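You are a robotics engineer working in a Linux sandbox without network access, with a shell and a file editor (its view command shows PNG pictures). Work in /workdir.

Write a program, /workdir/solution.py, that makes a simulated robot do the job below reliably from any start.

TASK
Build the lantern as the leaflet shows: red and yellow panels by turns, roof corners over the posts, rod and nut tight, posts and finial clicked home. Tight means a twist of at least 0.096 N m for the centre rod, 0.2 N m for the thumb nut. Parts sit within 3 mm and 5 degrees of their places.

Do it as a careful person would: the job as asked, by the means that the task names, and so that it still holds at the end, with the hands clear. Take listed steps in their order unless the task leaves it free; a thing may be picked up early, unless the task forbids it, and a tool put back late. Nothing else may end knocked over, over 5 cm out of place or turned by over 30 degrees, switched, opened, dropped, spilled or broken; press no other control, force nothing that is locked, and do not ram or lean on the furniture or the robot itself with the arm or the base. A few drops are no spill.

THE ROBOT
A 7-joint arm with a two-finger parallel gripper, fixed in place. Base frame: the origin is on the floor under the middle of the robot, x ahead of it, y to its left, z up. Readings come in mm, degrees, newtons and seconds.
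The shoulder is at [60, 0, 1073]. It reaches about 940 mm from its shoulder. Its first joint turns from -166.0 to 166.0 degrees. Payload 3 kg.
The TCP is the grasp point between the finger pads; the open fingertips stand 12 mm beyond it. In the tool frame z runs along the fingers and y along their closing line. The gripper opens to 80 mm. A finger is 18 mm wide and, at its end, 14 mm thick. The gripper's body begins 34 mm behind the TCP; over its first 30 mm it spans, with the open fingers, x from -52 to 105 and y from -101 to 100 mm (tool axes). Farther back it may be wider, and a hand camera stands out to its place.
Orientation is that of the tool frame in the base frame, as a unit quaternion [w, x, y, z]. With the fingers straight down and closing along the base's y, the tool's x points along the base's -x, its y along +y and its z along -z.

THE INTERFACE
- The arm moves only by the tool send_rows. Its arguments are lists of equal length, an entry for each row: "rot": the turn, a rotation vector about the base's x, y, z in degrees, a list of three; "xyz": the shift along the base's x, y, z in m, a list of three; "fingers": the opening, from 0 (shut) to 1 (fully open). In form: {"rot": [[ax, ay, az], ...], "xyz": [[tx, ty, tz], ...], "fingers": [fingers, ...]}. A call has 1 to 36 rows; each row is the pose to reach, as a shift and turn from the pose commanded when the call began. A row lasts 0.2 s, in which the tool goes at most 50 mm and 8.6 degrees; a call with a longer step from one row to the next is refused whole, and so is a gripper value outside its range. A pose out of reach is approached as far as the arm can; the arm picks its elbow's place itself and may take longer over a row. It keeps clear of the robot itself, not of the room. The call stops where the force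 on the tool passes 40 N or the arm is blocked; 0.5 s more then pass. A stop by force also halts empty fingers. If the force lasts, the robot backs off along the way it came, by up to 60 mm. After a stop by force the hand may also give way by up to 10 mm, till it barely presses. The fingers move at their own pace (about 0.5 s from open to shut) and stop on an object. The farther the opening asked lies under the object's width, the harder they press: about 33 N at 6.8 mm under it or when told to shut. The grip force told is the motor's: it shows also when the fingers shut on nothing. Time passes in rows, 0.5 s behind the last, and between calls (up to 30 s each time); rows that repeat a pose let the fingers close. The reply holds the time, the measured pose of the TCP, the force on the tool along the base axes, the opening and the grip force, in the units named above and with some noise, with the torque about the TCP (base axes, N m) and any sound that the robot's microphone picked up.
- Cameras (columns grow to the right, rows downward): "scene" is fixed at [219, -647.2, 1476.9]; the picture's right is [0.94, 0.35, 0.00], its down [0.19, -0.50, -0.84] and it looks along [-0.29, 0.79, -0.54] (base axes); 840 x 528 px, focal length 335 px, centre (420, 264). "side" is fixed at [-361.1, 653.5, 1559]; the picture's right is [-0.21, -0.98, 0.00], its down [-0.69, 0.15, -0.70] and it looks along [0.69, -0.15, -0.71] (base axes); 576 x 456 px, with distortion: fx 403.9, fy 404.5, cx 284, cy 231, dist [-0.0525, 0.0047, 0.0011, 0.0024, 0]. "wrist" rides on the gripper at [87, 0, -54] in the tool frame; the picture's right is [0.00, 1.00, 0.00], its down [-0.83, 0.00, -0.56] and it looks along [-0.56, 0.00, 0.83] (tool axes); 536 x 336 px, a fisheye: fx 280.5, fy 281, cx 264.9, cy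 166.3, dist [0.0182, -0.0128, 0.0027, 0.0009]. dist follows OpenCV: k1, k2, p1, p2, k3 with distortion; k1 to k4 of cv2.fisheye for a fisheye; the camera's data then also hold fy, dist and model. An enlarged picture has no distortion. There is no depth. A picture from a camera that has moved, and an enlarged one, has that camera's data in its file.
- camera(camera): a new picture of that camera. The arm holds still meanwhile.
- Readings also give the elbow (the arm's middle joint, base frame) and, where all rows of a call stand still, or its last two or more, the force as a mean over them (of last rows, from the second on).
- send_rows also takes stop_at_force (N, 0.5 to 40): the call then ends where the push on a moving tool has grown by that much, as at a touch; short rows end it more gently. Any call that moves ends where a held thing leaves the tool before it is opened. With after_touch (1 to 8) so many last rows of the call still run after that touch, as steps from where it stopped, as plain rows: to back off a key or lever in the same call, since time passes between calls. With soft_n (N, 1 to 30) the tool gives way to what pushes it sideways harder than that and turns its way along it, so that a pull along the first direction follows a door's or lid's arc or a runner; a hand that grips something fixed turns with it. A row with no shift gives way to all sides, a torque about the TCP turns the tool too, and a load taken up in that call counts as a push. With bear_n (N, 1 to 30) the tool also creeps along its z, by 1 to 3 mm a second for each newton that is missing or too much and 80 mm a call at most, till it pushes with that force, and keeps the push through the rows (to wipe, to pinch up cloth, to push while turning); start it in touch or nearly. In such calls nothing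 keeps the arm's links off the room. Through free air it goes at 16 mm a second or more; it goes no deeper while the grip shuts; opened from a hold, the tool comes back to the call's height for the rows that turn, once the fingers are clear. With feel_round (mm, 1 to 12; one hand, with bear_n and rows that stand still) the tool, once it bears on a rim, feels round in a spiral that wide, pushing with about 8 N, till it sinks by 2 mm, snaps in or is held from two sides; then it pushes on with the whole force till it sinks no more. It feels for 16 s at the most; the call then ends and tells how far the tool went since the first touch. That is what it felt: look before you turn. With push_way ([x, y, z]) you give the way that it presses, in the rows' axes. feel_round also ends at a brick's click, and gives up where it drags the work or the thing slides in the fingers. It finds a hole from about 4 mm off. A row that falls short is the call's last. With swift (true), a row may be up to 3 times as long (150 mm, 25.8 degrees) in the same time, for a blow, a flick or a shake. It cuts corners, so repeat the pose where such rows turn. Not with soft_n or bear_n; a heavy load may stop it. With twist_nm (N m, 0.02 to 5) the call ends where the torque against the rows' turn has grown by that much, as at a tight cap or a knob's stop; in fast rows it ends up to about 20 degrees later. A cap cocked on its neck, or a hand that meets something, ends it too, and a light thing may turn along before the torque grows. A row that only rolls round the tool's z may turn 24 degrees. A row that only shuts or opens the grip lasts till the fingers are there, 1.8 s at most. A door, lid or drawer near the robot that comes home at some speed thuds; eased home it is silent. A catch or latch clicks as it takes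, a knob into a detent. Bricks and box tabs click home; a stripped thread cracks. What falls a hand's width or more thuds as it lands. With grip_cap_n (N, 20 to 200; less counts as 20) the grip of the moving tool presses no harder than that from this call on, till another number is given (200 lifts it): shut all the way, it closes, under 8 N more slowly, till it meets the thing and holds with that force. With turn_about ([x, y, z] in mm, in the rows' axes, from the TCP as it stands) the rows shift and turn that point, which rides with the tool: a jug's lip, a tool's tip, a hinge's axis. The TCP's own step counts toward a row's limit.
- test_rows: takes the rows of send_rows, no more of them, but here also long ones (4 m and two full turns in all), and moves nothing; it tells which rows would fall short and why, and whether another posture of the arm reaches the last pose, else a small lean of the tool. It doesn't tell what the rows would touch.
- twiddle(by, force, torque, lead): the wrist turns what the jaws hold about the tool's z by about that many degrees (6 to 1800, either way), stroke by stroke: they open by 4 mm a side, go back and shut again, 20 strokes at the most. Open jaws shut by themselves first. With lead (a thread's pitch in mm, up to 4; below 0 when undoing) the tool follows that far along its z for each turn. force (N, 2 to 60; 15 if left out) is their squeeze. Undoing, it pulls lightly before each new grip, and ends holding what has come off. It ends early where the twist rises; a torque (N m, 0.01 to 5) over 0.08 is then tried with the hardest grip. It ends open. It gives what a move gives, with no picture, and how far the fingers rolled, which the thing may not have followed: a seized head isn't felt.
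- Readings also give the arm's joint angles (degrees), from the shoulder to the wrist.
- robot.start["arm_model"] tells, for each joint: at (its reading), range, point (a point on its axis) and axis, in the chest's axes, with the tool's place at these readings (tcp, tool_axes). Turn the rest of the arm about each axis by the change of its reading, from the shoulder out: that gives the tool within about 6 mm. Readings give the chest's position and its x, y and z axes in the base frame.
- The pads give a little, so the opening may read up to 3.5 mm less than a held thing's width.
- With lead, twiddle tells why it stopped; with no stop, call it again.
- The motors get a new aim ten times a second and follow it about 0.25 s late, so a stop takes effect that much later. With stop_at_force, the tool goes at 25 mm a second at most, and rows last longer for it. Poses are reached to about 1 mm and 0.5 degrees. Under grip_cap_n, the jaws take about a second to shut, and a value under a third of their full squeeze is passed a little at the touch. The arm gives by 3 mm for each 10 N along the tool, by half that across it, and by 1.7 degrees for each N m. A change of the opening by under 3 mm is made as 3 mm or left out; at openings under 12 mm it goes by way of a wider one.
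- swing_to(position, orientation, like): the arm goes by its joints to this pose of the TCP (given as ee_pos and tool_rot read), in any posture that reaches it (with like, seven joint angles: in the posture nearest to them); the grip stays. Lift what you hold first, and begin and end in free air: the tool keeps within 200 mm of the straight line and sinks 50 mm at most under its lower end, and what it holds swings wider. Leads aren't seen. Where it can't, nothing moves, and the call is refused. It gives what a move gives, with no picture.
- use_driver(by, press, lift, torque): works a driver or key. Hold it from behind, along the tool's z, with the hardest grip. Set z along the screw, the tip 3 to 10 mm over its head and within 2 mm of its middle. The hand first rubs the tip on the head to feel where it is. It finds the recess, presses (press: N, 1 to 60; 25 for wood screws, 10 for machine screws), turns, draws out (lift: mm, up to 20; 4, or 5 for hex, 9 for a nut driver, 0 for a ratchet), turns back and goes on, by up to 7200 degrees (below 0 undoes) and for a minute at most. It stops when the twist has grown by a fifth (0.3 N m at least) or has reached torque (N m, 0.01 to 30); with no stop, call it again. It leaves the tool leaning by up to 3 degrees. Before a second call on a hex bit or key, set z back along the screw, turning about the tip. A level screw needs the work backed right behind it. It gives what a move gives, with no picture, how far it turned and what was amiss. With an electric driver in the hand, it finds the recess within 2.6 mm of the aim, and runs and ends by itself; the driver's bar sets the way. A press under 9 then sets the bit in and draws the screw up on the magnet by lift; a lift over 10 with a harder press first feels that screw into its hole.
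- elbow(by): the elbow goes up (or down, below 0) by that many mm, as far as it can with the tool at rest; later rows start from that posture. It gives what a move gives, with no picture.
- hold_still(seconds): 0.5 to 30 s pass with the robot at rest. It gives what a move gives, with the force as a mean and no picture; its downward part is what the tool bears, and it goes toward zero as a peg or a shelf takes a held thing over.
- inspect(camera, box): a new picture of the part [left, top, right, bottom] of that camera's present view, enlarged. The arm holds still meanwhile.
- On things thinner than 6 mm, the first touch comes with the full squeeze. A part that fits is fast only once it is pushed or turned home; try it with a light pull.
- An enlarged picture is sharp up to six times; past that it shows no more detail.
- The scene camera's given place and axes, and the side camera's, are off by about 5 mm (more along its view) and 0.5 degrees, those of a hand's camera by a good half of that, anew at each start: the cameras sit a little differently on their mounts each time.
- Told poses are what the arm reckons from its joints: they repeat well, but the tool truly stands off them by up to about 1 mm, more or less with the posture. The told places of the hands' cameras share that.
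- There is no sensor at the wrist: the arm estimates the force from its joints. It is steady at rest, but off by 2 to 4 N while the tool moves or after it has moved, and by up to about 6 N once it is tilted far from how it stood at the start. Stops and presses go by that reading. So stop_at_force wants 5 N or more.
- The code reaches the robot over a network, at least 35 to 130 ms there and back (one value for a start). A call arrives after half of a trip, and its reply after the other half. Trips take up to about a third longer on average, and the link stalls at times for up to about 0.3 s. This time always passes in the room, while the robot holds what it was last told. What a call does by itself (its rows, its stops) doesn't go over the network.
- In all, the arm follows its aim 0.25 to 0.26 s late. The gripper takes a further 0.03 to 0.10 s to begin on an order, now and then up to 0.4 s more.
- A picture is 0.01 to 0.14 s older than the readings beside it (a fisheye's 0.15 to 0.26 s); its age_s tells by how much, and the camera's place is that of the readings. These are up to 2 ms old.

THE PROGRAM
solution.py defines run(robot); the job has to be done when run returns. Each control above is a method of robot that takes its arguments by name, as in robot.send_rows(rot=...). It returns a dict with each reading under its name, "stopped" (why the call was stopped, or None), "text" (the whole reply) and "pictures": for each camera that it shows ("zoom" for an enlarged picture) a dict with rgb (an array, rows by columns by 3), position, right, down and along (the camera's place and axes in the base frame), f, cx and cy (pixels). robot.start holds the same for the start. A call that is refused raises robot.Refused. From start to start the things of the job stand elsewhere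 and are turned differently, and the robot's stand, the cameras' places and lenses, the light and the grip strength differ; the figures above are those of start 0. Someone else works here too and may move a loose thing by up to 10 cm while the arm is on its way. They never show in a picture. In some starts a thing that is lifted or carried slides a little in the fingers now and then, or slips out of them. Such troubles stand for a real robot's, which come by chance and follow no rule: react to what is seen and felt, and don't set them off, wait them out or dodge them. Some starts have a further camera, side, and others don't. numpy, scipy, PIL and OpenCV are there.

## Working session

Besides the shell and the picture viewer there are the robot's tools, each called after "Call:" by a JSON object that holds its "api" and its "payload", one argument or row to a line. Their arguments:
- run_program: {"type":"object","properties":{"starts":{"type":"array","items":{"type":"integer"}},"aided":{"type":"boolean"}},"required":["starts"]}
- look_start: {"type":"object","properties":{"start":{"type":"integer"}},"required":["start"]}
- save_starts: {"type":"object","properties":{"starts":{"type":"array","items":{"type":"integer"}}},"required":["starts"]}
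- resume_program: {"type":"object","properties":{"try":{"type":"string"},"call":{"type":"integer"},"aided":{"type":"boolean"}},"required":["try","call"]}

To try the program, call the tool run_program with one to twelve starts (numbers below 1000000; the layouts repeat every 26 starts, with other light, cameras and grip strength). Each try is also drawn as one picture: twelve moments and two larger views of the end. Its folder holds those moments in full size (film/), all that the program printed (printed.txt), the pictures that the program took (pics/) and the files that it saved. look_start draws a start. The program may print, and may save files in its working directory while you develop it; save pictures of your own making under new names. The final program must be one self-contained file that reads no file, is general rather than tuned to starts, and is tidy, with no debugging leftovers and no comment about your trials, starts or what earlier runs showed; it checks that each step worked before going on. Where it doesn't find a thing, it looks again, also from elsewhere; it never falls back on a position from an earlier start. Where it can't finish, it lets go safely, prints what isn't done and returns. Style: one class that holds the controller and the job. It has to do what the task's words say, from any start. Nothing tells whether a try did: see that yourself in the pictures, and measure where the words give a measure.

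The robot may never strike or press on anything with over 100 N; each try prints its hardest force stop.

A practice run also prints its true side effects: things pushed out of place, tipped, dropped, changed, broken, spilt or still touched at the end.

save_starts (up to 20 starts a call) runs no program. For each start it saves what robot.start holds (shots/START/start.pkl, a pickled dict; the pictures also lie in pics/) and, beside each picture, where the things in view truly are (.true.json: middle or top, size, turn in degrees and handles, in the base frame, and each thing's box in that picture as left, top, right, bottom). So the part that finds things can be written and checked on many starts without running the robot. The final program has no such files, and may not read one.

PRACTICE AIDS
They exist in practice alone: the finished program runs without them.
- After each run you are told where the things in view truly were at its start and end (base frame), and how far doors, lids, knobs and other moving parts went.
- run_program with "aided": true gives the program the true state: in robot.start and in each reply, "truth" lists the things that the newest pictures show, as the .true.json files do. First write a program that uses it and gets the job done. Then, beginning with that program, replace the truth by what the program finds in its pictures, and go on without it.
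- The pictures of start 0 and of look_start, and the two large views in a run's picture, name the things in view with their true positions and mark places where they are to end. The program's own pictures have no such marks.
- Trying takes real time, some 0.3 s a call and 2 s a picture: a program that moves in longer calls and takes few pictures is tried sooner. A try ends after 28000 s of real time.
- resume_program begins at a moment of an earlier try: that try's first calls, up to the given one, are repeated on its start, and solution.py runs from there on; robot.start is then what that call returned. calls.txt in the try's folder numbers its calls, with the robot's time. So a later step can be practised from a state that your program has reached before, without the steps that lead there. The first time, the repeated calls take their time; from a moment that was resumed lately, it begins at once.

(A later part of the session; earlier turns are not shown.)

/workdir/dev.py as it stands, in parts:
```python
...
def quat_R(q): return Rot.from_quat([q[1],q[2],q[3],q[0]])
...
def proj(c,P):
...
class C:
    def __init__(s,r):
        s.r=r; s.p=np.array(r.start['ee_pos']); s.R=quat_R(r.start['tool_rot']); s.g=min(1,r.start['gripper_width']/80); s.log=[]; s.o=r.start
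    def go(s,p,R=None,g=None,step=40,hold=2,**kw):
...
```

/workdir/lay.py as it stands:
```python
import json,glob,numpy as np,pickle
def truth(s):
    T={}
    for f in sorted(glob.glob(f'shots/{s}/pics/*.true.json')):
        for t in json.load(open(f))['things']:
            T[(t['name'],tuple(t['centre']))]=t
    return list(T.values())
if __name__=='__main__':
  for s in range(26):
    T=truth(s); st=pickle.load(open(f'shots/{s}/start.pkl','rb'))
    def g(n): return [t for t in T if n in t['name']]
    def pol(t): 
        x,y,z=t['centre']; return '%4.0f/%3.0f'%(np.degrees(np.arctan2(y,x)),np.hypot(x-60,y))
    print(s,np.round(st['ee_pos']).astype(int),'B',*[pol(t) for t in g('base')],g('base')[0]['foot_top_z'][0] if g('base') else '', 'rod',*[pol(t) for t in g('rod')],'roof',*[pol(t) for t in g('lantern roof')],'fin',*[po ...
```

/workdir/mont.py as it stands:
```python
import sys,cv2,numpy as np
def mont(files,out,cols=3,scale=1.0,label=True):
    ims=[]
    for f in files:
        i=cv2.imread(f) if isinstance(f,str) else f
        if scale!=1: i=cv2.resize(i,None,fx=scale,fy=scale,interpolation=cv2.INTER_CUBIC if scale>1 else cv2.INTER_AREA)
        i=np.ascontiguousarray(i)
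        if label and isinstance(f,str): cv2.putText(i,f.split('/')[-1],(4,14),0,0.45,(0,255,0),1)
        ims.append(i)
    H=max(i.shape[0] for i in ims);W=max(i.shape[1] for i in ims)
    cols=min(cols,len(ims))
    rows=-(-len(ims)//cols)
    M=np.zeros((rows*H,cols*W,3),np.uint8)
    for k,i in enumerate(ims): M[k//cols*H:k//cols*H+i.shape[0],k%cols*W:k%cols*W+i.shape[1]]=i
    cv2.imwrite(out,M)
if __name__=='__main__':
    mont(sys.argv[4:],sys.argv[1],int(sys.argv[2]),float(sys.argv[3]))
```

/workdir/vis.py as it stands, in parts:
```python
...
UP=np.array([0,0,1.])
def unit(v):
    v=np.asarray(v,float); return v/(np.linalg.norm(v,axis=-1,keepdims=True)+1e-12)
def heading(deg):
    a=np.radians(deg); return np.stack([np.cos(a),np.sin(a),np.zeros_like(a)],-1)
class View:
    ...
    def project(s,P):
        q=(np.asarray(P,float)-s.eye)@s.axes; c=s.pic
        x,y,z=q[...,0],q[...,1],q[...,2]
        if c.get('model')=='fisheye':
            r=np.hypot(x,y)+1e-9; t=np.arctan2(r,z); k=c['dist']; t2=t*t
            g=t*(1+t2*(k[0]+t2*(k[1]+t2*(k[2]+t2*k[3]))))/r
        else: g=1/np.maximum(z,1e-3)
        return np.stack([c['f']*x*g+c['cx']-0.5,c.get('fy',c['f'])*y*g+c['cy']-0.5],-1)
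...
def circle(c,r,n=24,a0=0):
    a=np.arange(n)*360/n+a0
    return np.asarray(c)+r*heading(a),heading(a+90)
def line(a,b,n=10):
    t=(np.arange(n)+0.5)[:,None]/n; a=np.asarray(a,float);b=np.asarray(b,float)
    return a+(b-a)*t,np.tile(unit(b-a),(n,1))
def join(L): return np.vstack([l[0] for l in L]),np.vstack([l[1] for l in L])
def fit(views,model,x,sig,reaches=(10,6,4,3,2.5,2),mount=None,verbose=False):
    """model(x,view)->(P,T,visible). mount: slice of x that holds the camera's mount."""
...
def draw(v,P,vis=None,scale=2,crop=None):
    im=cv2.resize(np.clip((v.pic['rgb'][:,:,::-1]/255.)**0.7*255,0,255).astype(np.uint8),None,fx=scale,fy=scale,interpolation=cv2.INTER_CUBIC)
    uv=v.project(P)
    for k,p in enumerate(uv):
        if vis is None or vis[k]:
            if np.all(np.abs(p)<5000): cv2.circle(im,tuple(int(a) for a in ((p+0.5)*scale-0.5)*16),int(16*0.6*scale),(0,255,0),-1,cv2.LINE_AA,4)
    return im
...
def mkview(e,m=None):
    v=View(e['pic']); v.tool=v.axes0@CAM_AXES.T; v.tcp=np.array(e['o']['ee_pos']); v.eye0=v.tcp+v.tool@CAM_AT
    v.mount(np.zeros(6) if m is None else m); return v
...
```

Call:
{"api": "run_program", "payload": {
  "starts": [0]
}}

```text
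start 0: the program ran to its end; ended at 11 s after 13 calls; force stops 0; side effects: none; picture: runs/016_start0/film.png
truly, at the start (base frame, mm): lantern base middle [444.0, 513.0, 763.0], turned -124.0 degrees; red panel middle [595.0, 412.0, 814.0], turned -133.0 degrees; yellow panel middle [704.0, 309.0, 814.0], turned -133.0 degrees; red panel middle [632.0, 378.0, 814.0], turned -133.0 degrees; yellow panel middle [741.0, 274.0, 814.0], turned -133.0 degrees; red panel middle [668.0, 343.0, 814.0], turned -133.0 degrees; yellow panel middle [777.0, 240.0, 814.0], turned -133.0 degrees; tube lamp middle [638.0, 130.0, 785.0], turned 79.0 degrees; spoked top frame middle [539.0, 258.0, 760.0], turned -43.0 degrees; lantern roof middle [198.0, 636.0, 772.0], turned -46.0 degrees; centre rod middle [137.0, 793.0, 848.0], turned 44.0 degrees; thumb nut middle [602.0, 85.0, 754.0], turned 56.0 degrees; roof finial middle [34.0, 696.0, 759.0], turned -135.0 degrees; corner post middle [191.0, 859.0, 820.0], turned 44.0 degrees; corner post middle [226.0, 823.0, 820.0], turned 44.0 degrees; corner post middle [260.0, 787.0, 820.0], turned 44.0 degrees
truly, at the end (base frame, mm): lantern base middle [444.0, 513.0, 763.0], turned -124.0 degrees; red panel middle [595.0, 412.0, 814.0], turned -133.0 degrees; yellow panel middle [704.0, 309.0, 814.0], turned -133.0 degrees; red panel middle [632.0, 378.0, 814.0], turned -133.0 degrees; yellow panel middle [741.0, 274.0, 814.0], turned -133.0 degrees; red panel middle [668.0, 343.0, 814.0], turned -133.0 degrees; yellow panel middle [777.0, 240.0, 814.0], turned -133.0 degrees; tube lamp middle [638.0, 130.0, 785.0], turned 79.0 degrees; spoked top frame middle [539.0, 258.0, 760.0], turned -43.0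 degrees; lantern roof middle [198.0, 636.0, 772.0], turned -46.0 degrees; centre rod middle [137.0, 793.0, 848.0], turned 44.0 degrees; thumb nut middle [602.0, 85.0, 754.0], turned 56.0 degrees; roof finial middle [34.0, 696.0, 759.0], turned -135.0 degrees; corner post middle [191.0, 859.0, 820.0], turned 44.0 degrees; corner post middle [226.0, 823.0, 820.0], turned 44.0 degrees; corner post middle [260.0, 787.0, 820.0], turned 44.0 degrees
{'stopped': None, 'text': 'every row is in reach', 'every row is in reach': ''}
{'stopped': None, 'text': 'would fall short: row 2 (row 2: the arm is stretched; short by 242.0 mm and 0.0 degrees; no clear posture reaches the last pose from here)', 'would fall short': 'row 2 (row 2: the arm is stretched; short by 242.0 mm and 0.0 degrees; no clear posture reaches the last pose from here)'}
{'stopped': None, 'text': 'every row is in reach', 'every row is in reach': ''}
{'at': [25.86, -27.8, 1.55, 157.65, 0.92, 50.15, 26.59], 'range': [[-164.0, 164.0], [-99.0, 99.0], [-164.0, 164.0], [6.0, 174.0], [-164.0, 164.0], [-33.0, 179.0], [-209.0, 119.0]], 'point': [[60.0, 0.0, 0.0], [60.0, 0.0, 0.0], [-72.6, -64.3, 279.5], [-8.0, -30.5, 318.0], [302.2, 126.6, 135.3], [302.2, 126.6, 135.3], [380.9, 166.0, 28.3]], 'axis': [[0.0, 0.0, 1.0], [-0.4361, 0.8999, 0.0], [-0.4198, -0.2034, 0.8845], [-0.4575, 0.8891, -0.0126], [0.6863, 0.3441, -0.6408], [-0.4483, 0.8939, -0.0002], [0.0001, -0.0002, -1.0]], 'slides': [False, False, False, False, False, False, False], 'tcp': [380.9, 166.0, -71.7], 'tool_axes': [[-1.0, -0.0008, -0.0001], [-0.0008, 1.0, -0.0002], [0.0001, -0.0002, -1.0]]}
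```

```bash
cd /workdir && python3 - <<'E'
import pickle,cv2,numpy as np
from dev import *
from mont import mont
L=pickle.load(open('runs/016_start0/log.pkl','rb'))
ims=[]
for k,e in enumerate([e for e in L if e['kind']=='zoom']):
    im=np.clip((e['pic']['rgb'][:,:,::-1]/255.)**0.6*255,0,255).astype(np.uint8)
    # rectify onto tool plane
    R=quat_R(e['o']['tool_rot']).as_matrix(); p=np.array(e['o']['ee_pos'])
    ax=0 if k<2 else 1
    s=2.5 if k%2==0 else 4
    U,Vv=np.meshgrid((np.arange(800)-(400 if k!=1 else 300))/s,(np.arange(800)-720)/s)
    P=p+U[...,None]*R[:,ax]+Vv[...,None]*R[:,2]
    uv=proj(e['pic'],P.reshape(-1,3)).reshape(800,800,2).astype(np.float32)
    o=cv2.remap(im,uv[...,0],uv[...,1],cv2.INTER_CUBIC)
    for a in range(-300,300,20):
        x=int(a*s+(400 if k!=1 else 300)); cv2.line(o,(x,0),(x,799),(0,200,0) if a else (0,0,255),1); cv2.putText(o,str(a),(x,12),0,0.4,(0,255,255))
        y=int(a*s+720); cv2.line(o,(0,y),(799,y),(0,200,0) if a else (0,0,255),1); cv2.putText(o,str(a),(0,y),0,0.4,(0,255,255))
    ims.append(o)
mont(ims,'v/a.png',2,1)
E
```

```text
(no output)
```

View /workdir/v/a.png

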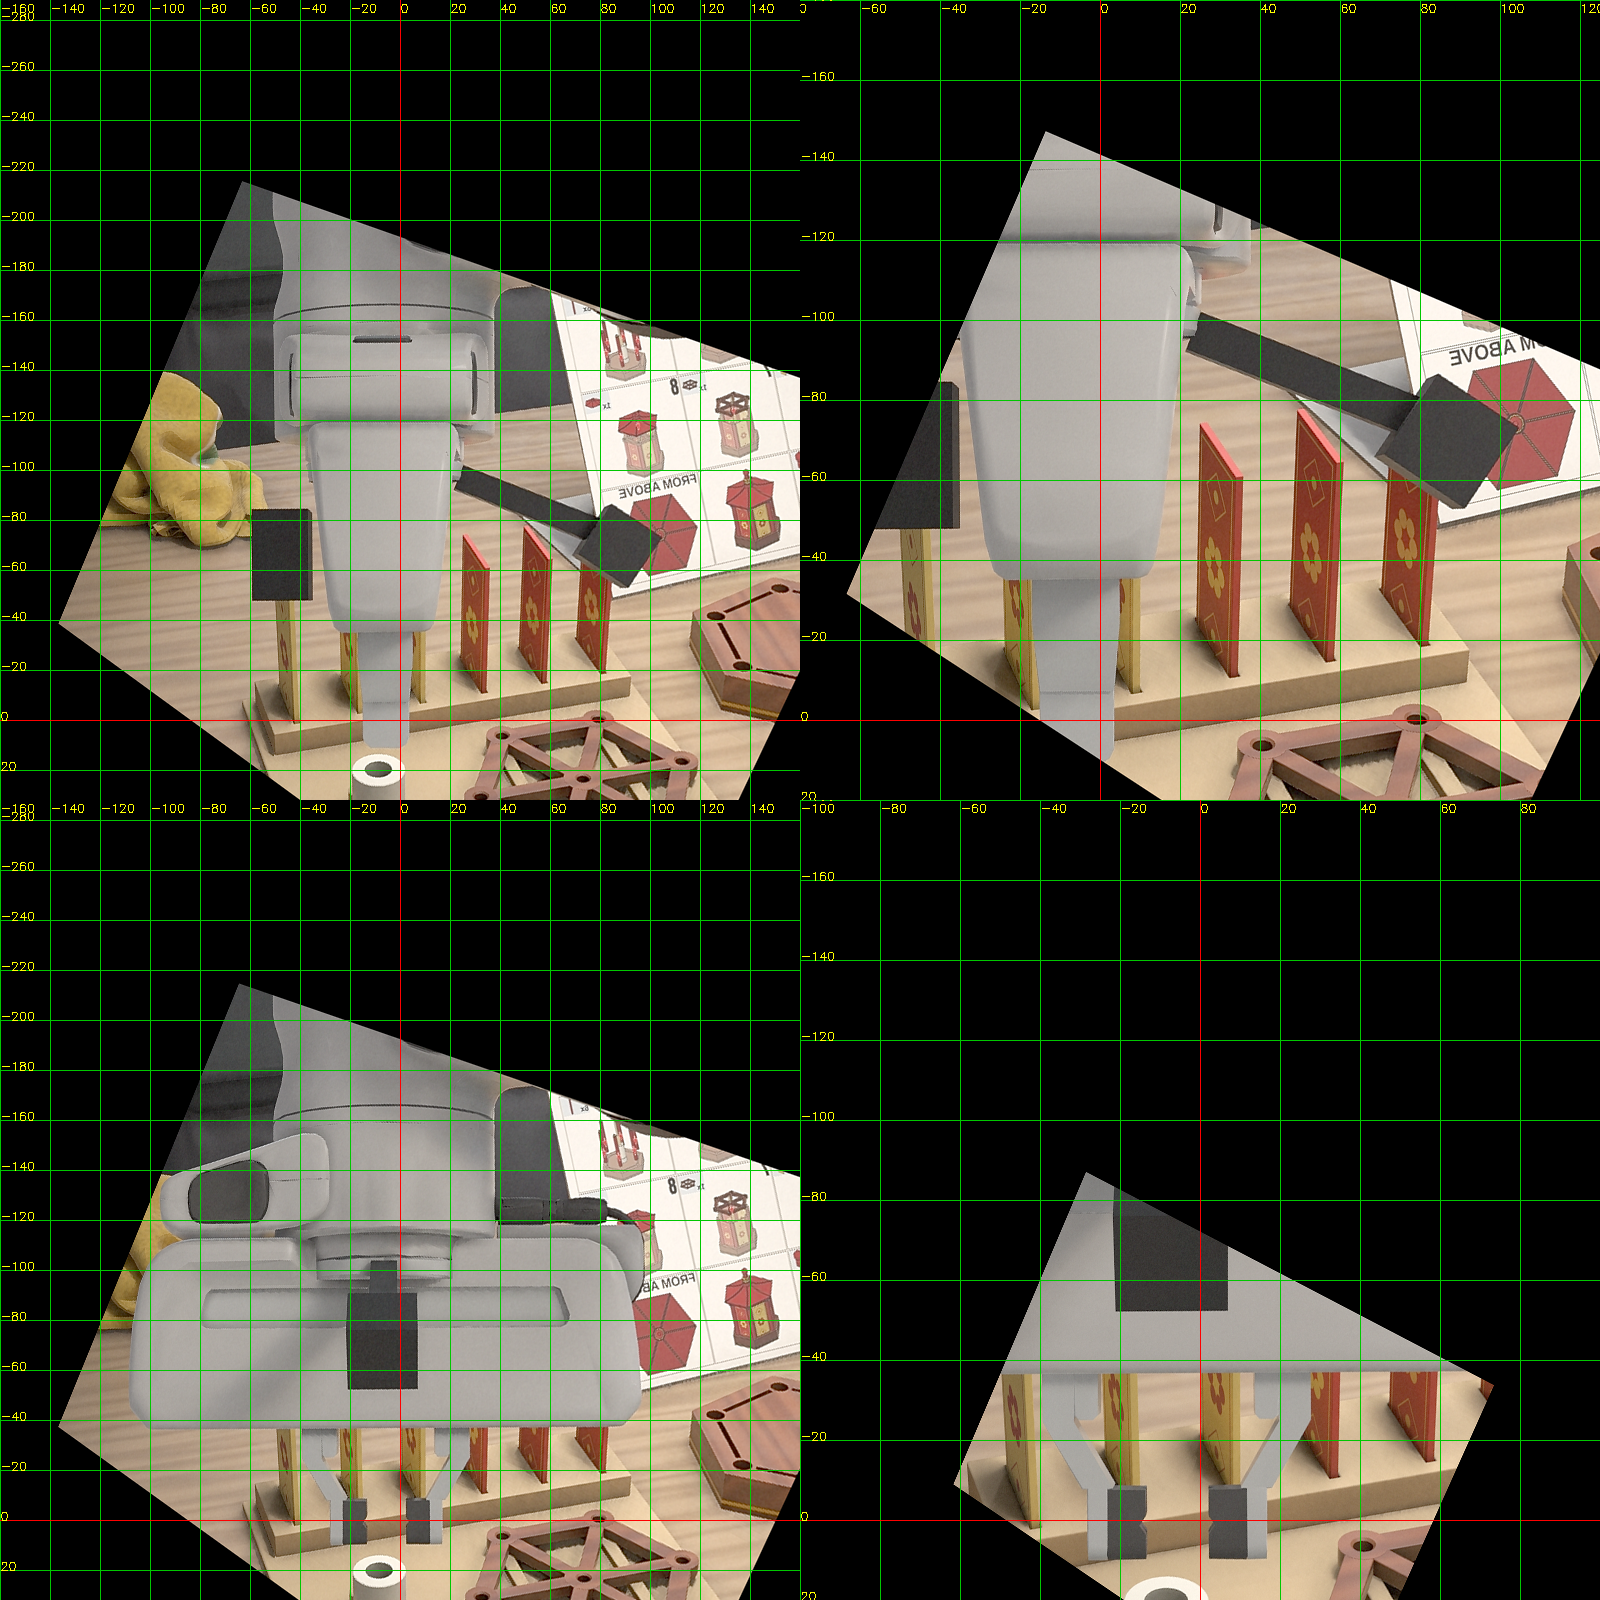

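```bash
cd /workdir
cat > cs.py <<'E'
import pickle,numpy as np,cv2
from vis import *
from lay import truth
np.set_printoptions(precision=2,suppress=True,linewidth=200)
S=(0,1,2,6,11,13,19,20,23)
rng=np.random.default_rng(0)
import matplotlib
out={}
for s in S:
    V=[mkview(e) for e in pickle.load(open(f'runs/015_start{s}/log.pkl','rb'))]
    T=truth(s); B=[t for t in T if 'base' in t['name']][0]
    def samp(name,P):
        for v in V:
            uv=v.project(P); ok=(uv[:,0]>20)&(uv[:,0]<516)&(uv[:,1]>5)&(uv[:,1]<225)
            if ok.all():
                c=cv2.remap(v.pic['rgb'].astype(np.float32),uv[:,:1].astype(np.float32),uv[:,1:].astype(np.float32),cv2.INTER_LINEAR)[:,0]+4
                out.setdefault(name,{}).setdefault(s,[]).append(np.c_[np.log(c[:,0]/c[:,1]),np.log(c[:,1]/c[:,2]),np.log(c[:,1])])
    for t in T:
        c=np.array(t['centre']); n=t['name']; r=rng.uniform(-1,1,(40,3))
        if 'base' in n: samp(n,c+[0,0,11]+r*[45,45,0]); samp('table',c+[0,0,-23]-140*unit(c*[1,1,0])+r*[20,20,0])
        elif 'panel' in n: samp(n,c+r[:,:1]*22*heading(t['yaw'])+r[:,2:]*[0,0,40]+[0,0,15])
        elif 'frame' in n: samp(n,c+[0,0,4]+(45+25*r[:,:1])*heading(t['yaw']+60*np.arange(40)))
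        elif 'lantern roof' in n: samp(n,c+[0,0,-5]+r*[50,50,0])
        elif 'lamp' in n: samp(n,c+r*[10,10,30])
        elif 'nut' in n: samp(n,c+r*[9,9,4]); samp('tray',c+[0,0,-6]+25*heading(r[:,0]*180))
        elif 'finial' in n: samp(n,c+r*4)
        else: samp(n,c+r*[1,1,45]+[0,0,10])
im=np.full((900,900,3),255,np.uint8); cols=rng.integers(0,220,(20,3))
for k,(n,d) in enumerate(out.items()):
    A=np.vstack([np.vstack(x) for x in d.values()])
    print('%-17s'%n,'u',np.percentile(A[:,0],[5,50,95]),'v',np.percentile(A[:,1],[5,50,95]),'G',np.exp(np.percentile(A[:,2],[5,50,95])).round())
    for a in A[rng.integers(0,len(A),600)]: cv2.circle(im,(int(100+a[0]*450),int(750-a[1]*400)),2,cols[k].tolist(),-1)
    cv2.putText(im,n,(700,30+k*22),0,0.6,cols[k].tolist(),2)
for n in ('table','tray','lantern base','spoked top frame','tube lamp'): print(n,[np.median(np.vstack(x),0)[:2].round(2).tolist() for x in out[n].values()])
cv2.imwrite('v/a.png',im)
E
sed -i '/import matplotlib/d' cs.py; python3 cs.py
```

```text
lantern base      u [0.39 0.45 0.51] v [0.16 0.24 0.32] G [ 68.  85. 102.]
table             u [0.17 0.21 0.25] v [0.18 0.26 0.31] G [101. 131. 153.]
red panel         u [0.32 0.85 1.16] v [0.2  0.36 0.65] G [ 30.  49. 113.]
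yellow panel      u [0.19 0.24 0.52] v [0.41 0.66 0.85] G [ 58. 102. 140.]
tube lamp         u [0.03 0.1  0.15] v [0.09 0.19 0.25] G [ 94. 130. 223.]
spoked top frame  u [0.28 0.4  0.49] v [0.14 0.23 0.34] G [ 57.  76. 104.]
lantern roof      u [0.38 1.13 1.42] v [-0.02  0.12  0.48] G [ 32.  51. 132.]
thumb nut         u [0.23 0.29 0.44] v [0.67 1.09 1.79] G [ 38.  61. 134.]
tray              u [0.16 0.2  0.26] v [0.21 0.34 0.56] G [ 71. 119. 155.]
roof finial       u [0.82 1.13 1.42] v [0.05 0.15 0.38] G [21. 36. 62.]
corner post       u [0.64 1.16 1.37] v [0.23 0.44 0.64] G [25. 29. 48.]
centre rod        u [0.3  0.53 0.7 ] v [0.63 1.42 1.78] G [42. 53. 76.]
table [[0.20999999344348907, 0.2800000011920929], [0.23000000417232513, 0.2800000011920929], [0.2199999988079071, 0.25], [0.18000000715255737, 0.25], [0.20000000298023224, 0.23999999463558197], [0.20999999344348907, 0.25999999046325684], [0.20000000298023224, 0.1899999976158142], [0.20000000298023224, 0.30000001192092896], [0.25, 0.30000001192092896]]
tray [[0.2199999988079071, 0.3499999940395355], [0.20999999344348907, 0.3499999940395355], [0.20999999344348907, 0.3499999940395355], [0.17000000178813934, 0.33000001311302185], [0.1899999976158142, 0.3199999928474426], [0.1899999976158142, 0.3400000035762787], [0.20000000298023224, 0.23999999463558197], [0.18000000715255737, 0.3799999952316284], [0.25, 0.3799999952316284]]
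lantern base [[0.47999998927116394, 0.2800000011920929], [0.46000000834465027, 0.25999999046325684], [0.4300000071525574, 0.2199999988079071], [0.4399999976158142, 0.23000000417232513], [0.4300000071525574, 0.20999999344348907], [0.4399999976158142, 0.23000000417232513], [0.4300000071525574, 0.17000000178813934], [0.44999998807907104, 0.28999999165534973], [0.5, 0.28999999165534973]]
spoked top frame [[0.36000001430511475, 0.27000001072883606], [0.41999998688697815, 0.27000001072883606], [0.3799999952316284, 0.20000000298023224], [0.4000000059604645, 0.20999999344348907], [0.38999998569488525, 0.20000000298023224], [0.3799999952316284, 0.1899999976158142], [0.3700000047683716, 0.1899999976158142], [0.4300000071525574, 0.28999999165534973], [0.44999998807907104, 0.30000001192092896]]
tube lamp [[0.10999999940395355, 0.20000000298023224], [0.10999999940395355, 0.20000000298023224], [0.10999999940395355, 0.20000000298023224], [0.09000000357627869, 0.18000000715255737], [0.09000000357627869, 0.17000000178813934], [0.10999999940395355, 0.20000000298023224], [0.10000000149011612, 0.12999999523162842], [0.10000000149011612, 0.2199999988079071], [0.15000000596046448, 0.23000000417232513]]
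```

View /workdir/v/a.png

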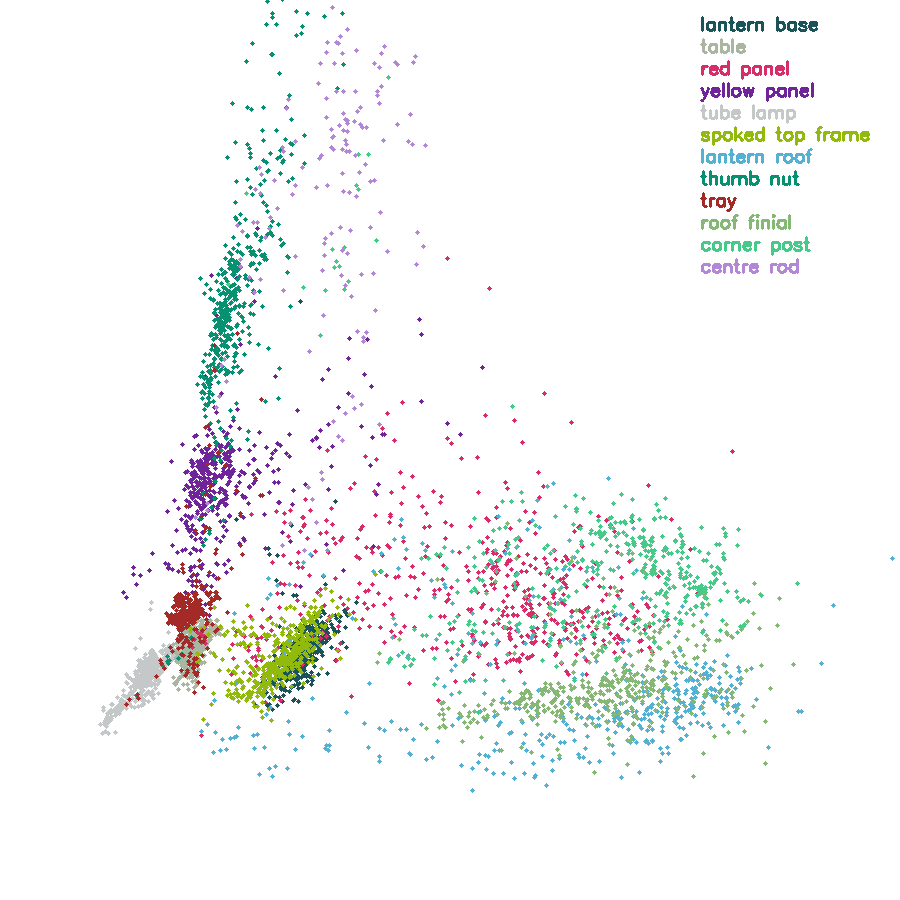

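```bash
cd /workdir && cat > t3.py <<'E'
import pickle
from vis import *
from mont import mont
from lay import truth
np.set_printoptions(precision=1,suppress=True,linewidth=200)
out=[]
for s in (0,1,2,6,11,13,19,20,23):
    V=[mkview(e) for e in pickle.load(open(f'runs/015_start{s}/log.pkl','rb'))]
    B=np.array([t for t in truth(s) if 'base' in t['name']][0]['centre']); h=0 if s==20 else 45
    def corners(x):
        c=B*[1,1,0]+x[0]*heading(h)+x[1]*heading(h+90)+x[6]*UP; t=heading(x[2]+90); up=np.cos(np.radians(x[3]))*UP+np.sin(np.radians(x[3]))*heading(x[2])
        return [c-t*x[4]/2,c+t*x[4]/2,c+t*x[4]/2+up*x[5],c-t*x[4]/2+up*x[5]]
    def sc(x):
        C=corners(x); a,b=np.meshgrid(np.linspace(-.15,1.15,40),np.linspace(-.15,1.15,40)); P=C[0]+a[...,None]*(C[1]-C[0])+b[...,None]*(C[3]-C[0]); ins=(a>0)&(a<1)&(b>0)&(b<1)
        t=0
        for v in V:
            uv=v.project(P).astype(np.float32); t+=(cv2.remap(v.w,uv[...,0],uv[...,1],cv2.INTER_LINEAR)*np.where(ins,1,-1.5)).mean()
        return t
    for v in V:
        c=v.img+4; u=np.log(c[...,0]/c[...,2]); w=((u<0.3)&(c[...,1]>1.05*np.percentile(c[...,1],80))).astype(np.float32); v.w=cv2.GaussianBlur(w,(0,0),1.5)
    rng=np.random.default_rng(0); x=np.array([170,0,h,30,300,250,741.]); sg=np.array([30,30,5,10,30,30,0])
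    for it in range(25):
        X=x+sg*rng.normal(size=(120,7)); S=np.array([sc(y) for y in X]); E=X[np.argsort(-S)[:15]]; x=E.mean(0); sg=0.6*sg+0.5*E.std(0)
    def model(x,v):
        C=corners(x); P,T=join([line(C[i],C[(i+1)%4],30) for i in range(4)]); return P,T,np.ones(len(P),bool)
    x,q,sd=fit(V,model,x,[10,10,3,5,10,10,3],(6,4,3,2)); print(s,x,q)
    if s in (0,13,20): out+=[draw(v,model(x,v)[0],scale=1) for v in V[1:4]]
mont(out,'v/a.png',3,1)
E
python3 t3.py
```

```text
0 [166.3 105.1  39.1  29.5 417.1 299.3 743.1] 0.8433734939759037
1 [165.5  29.4  41.1  31.2 423.8 299.3 741.8] 0.7701863354037267
2 [186.   -0.2  48.6  29.8 424.6 304.4 741.3] 0.943952802359882
6 [166.4  85.4  43.9  28.  421.1 303.6 744.3] 0.8668730650154799
11 [167.7  35.4  55.3  51.  443.6 352.7 741.6] 0.5514018691588785
13 [187.7  19.   30.2  29.2 420.1 301.1 744.5] 0.7573099415204678
19 [206.7 -85.2  63.9  30.5 420.1 301.3 741.7] 0.8484848484848485
20 [164.9  18.4  -5.4  21.3 330.4 295.1 741.4] 0.6210191082802548
23 [134.1  33.1  43.2  26.2 415.  301.4 743.8] 0.8583569405099151
```

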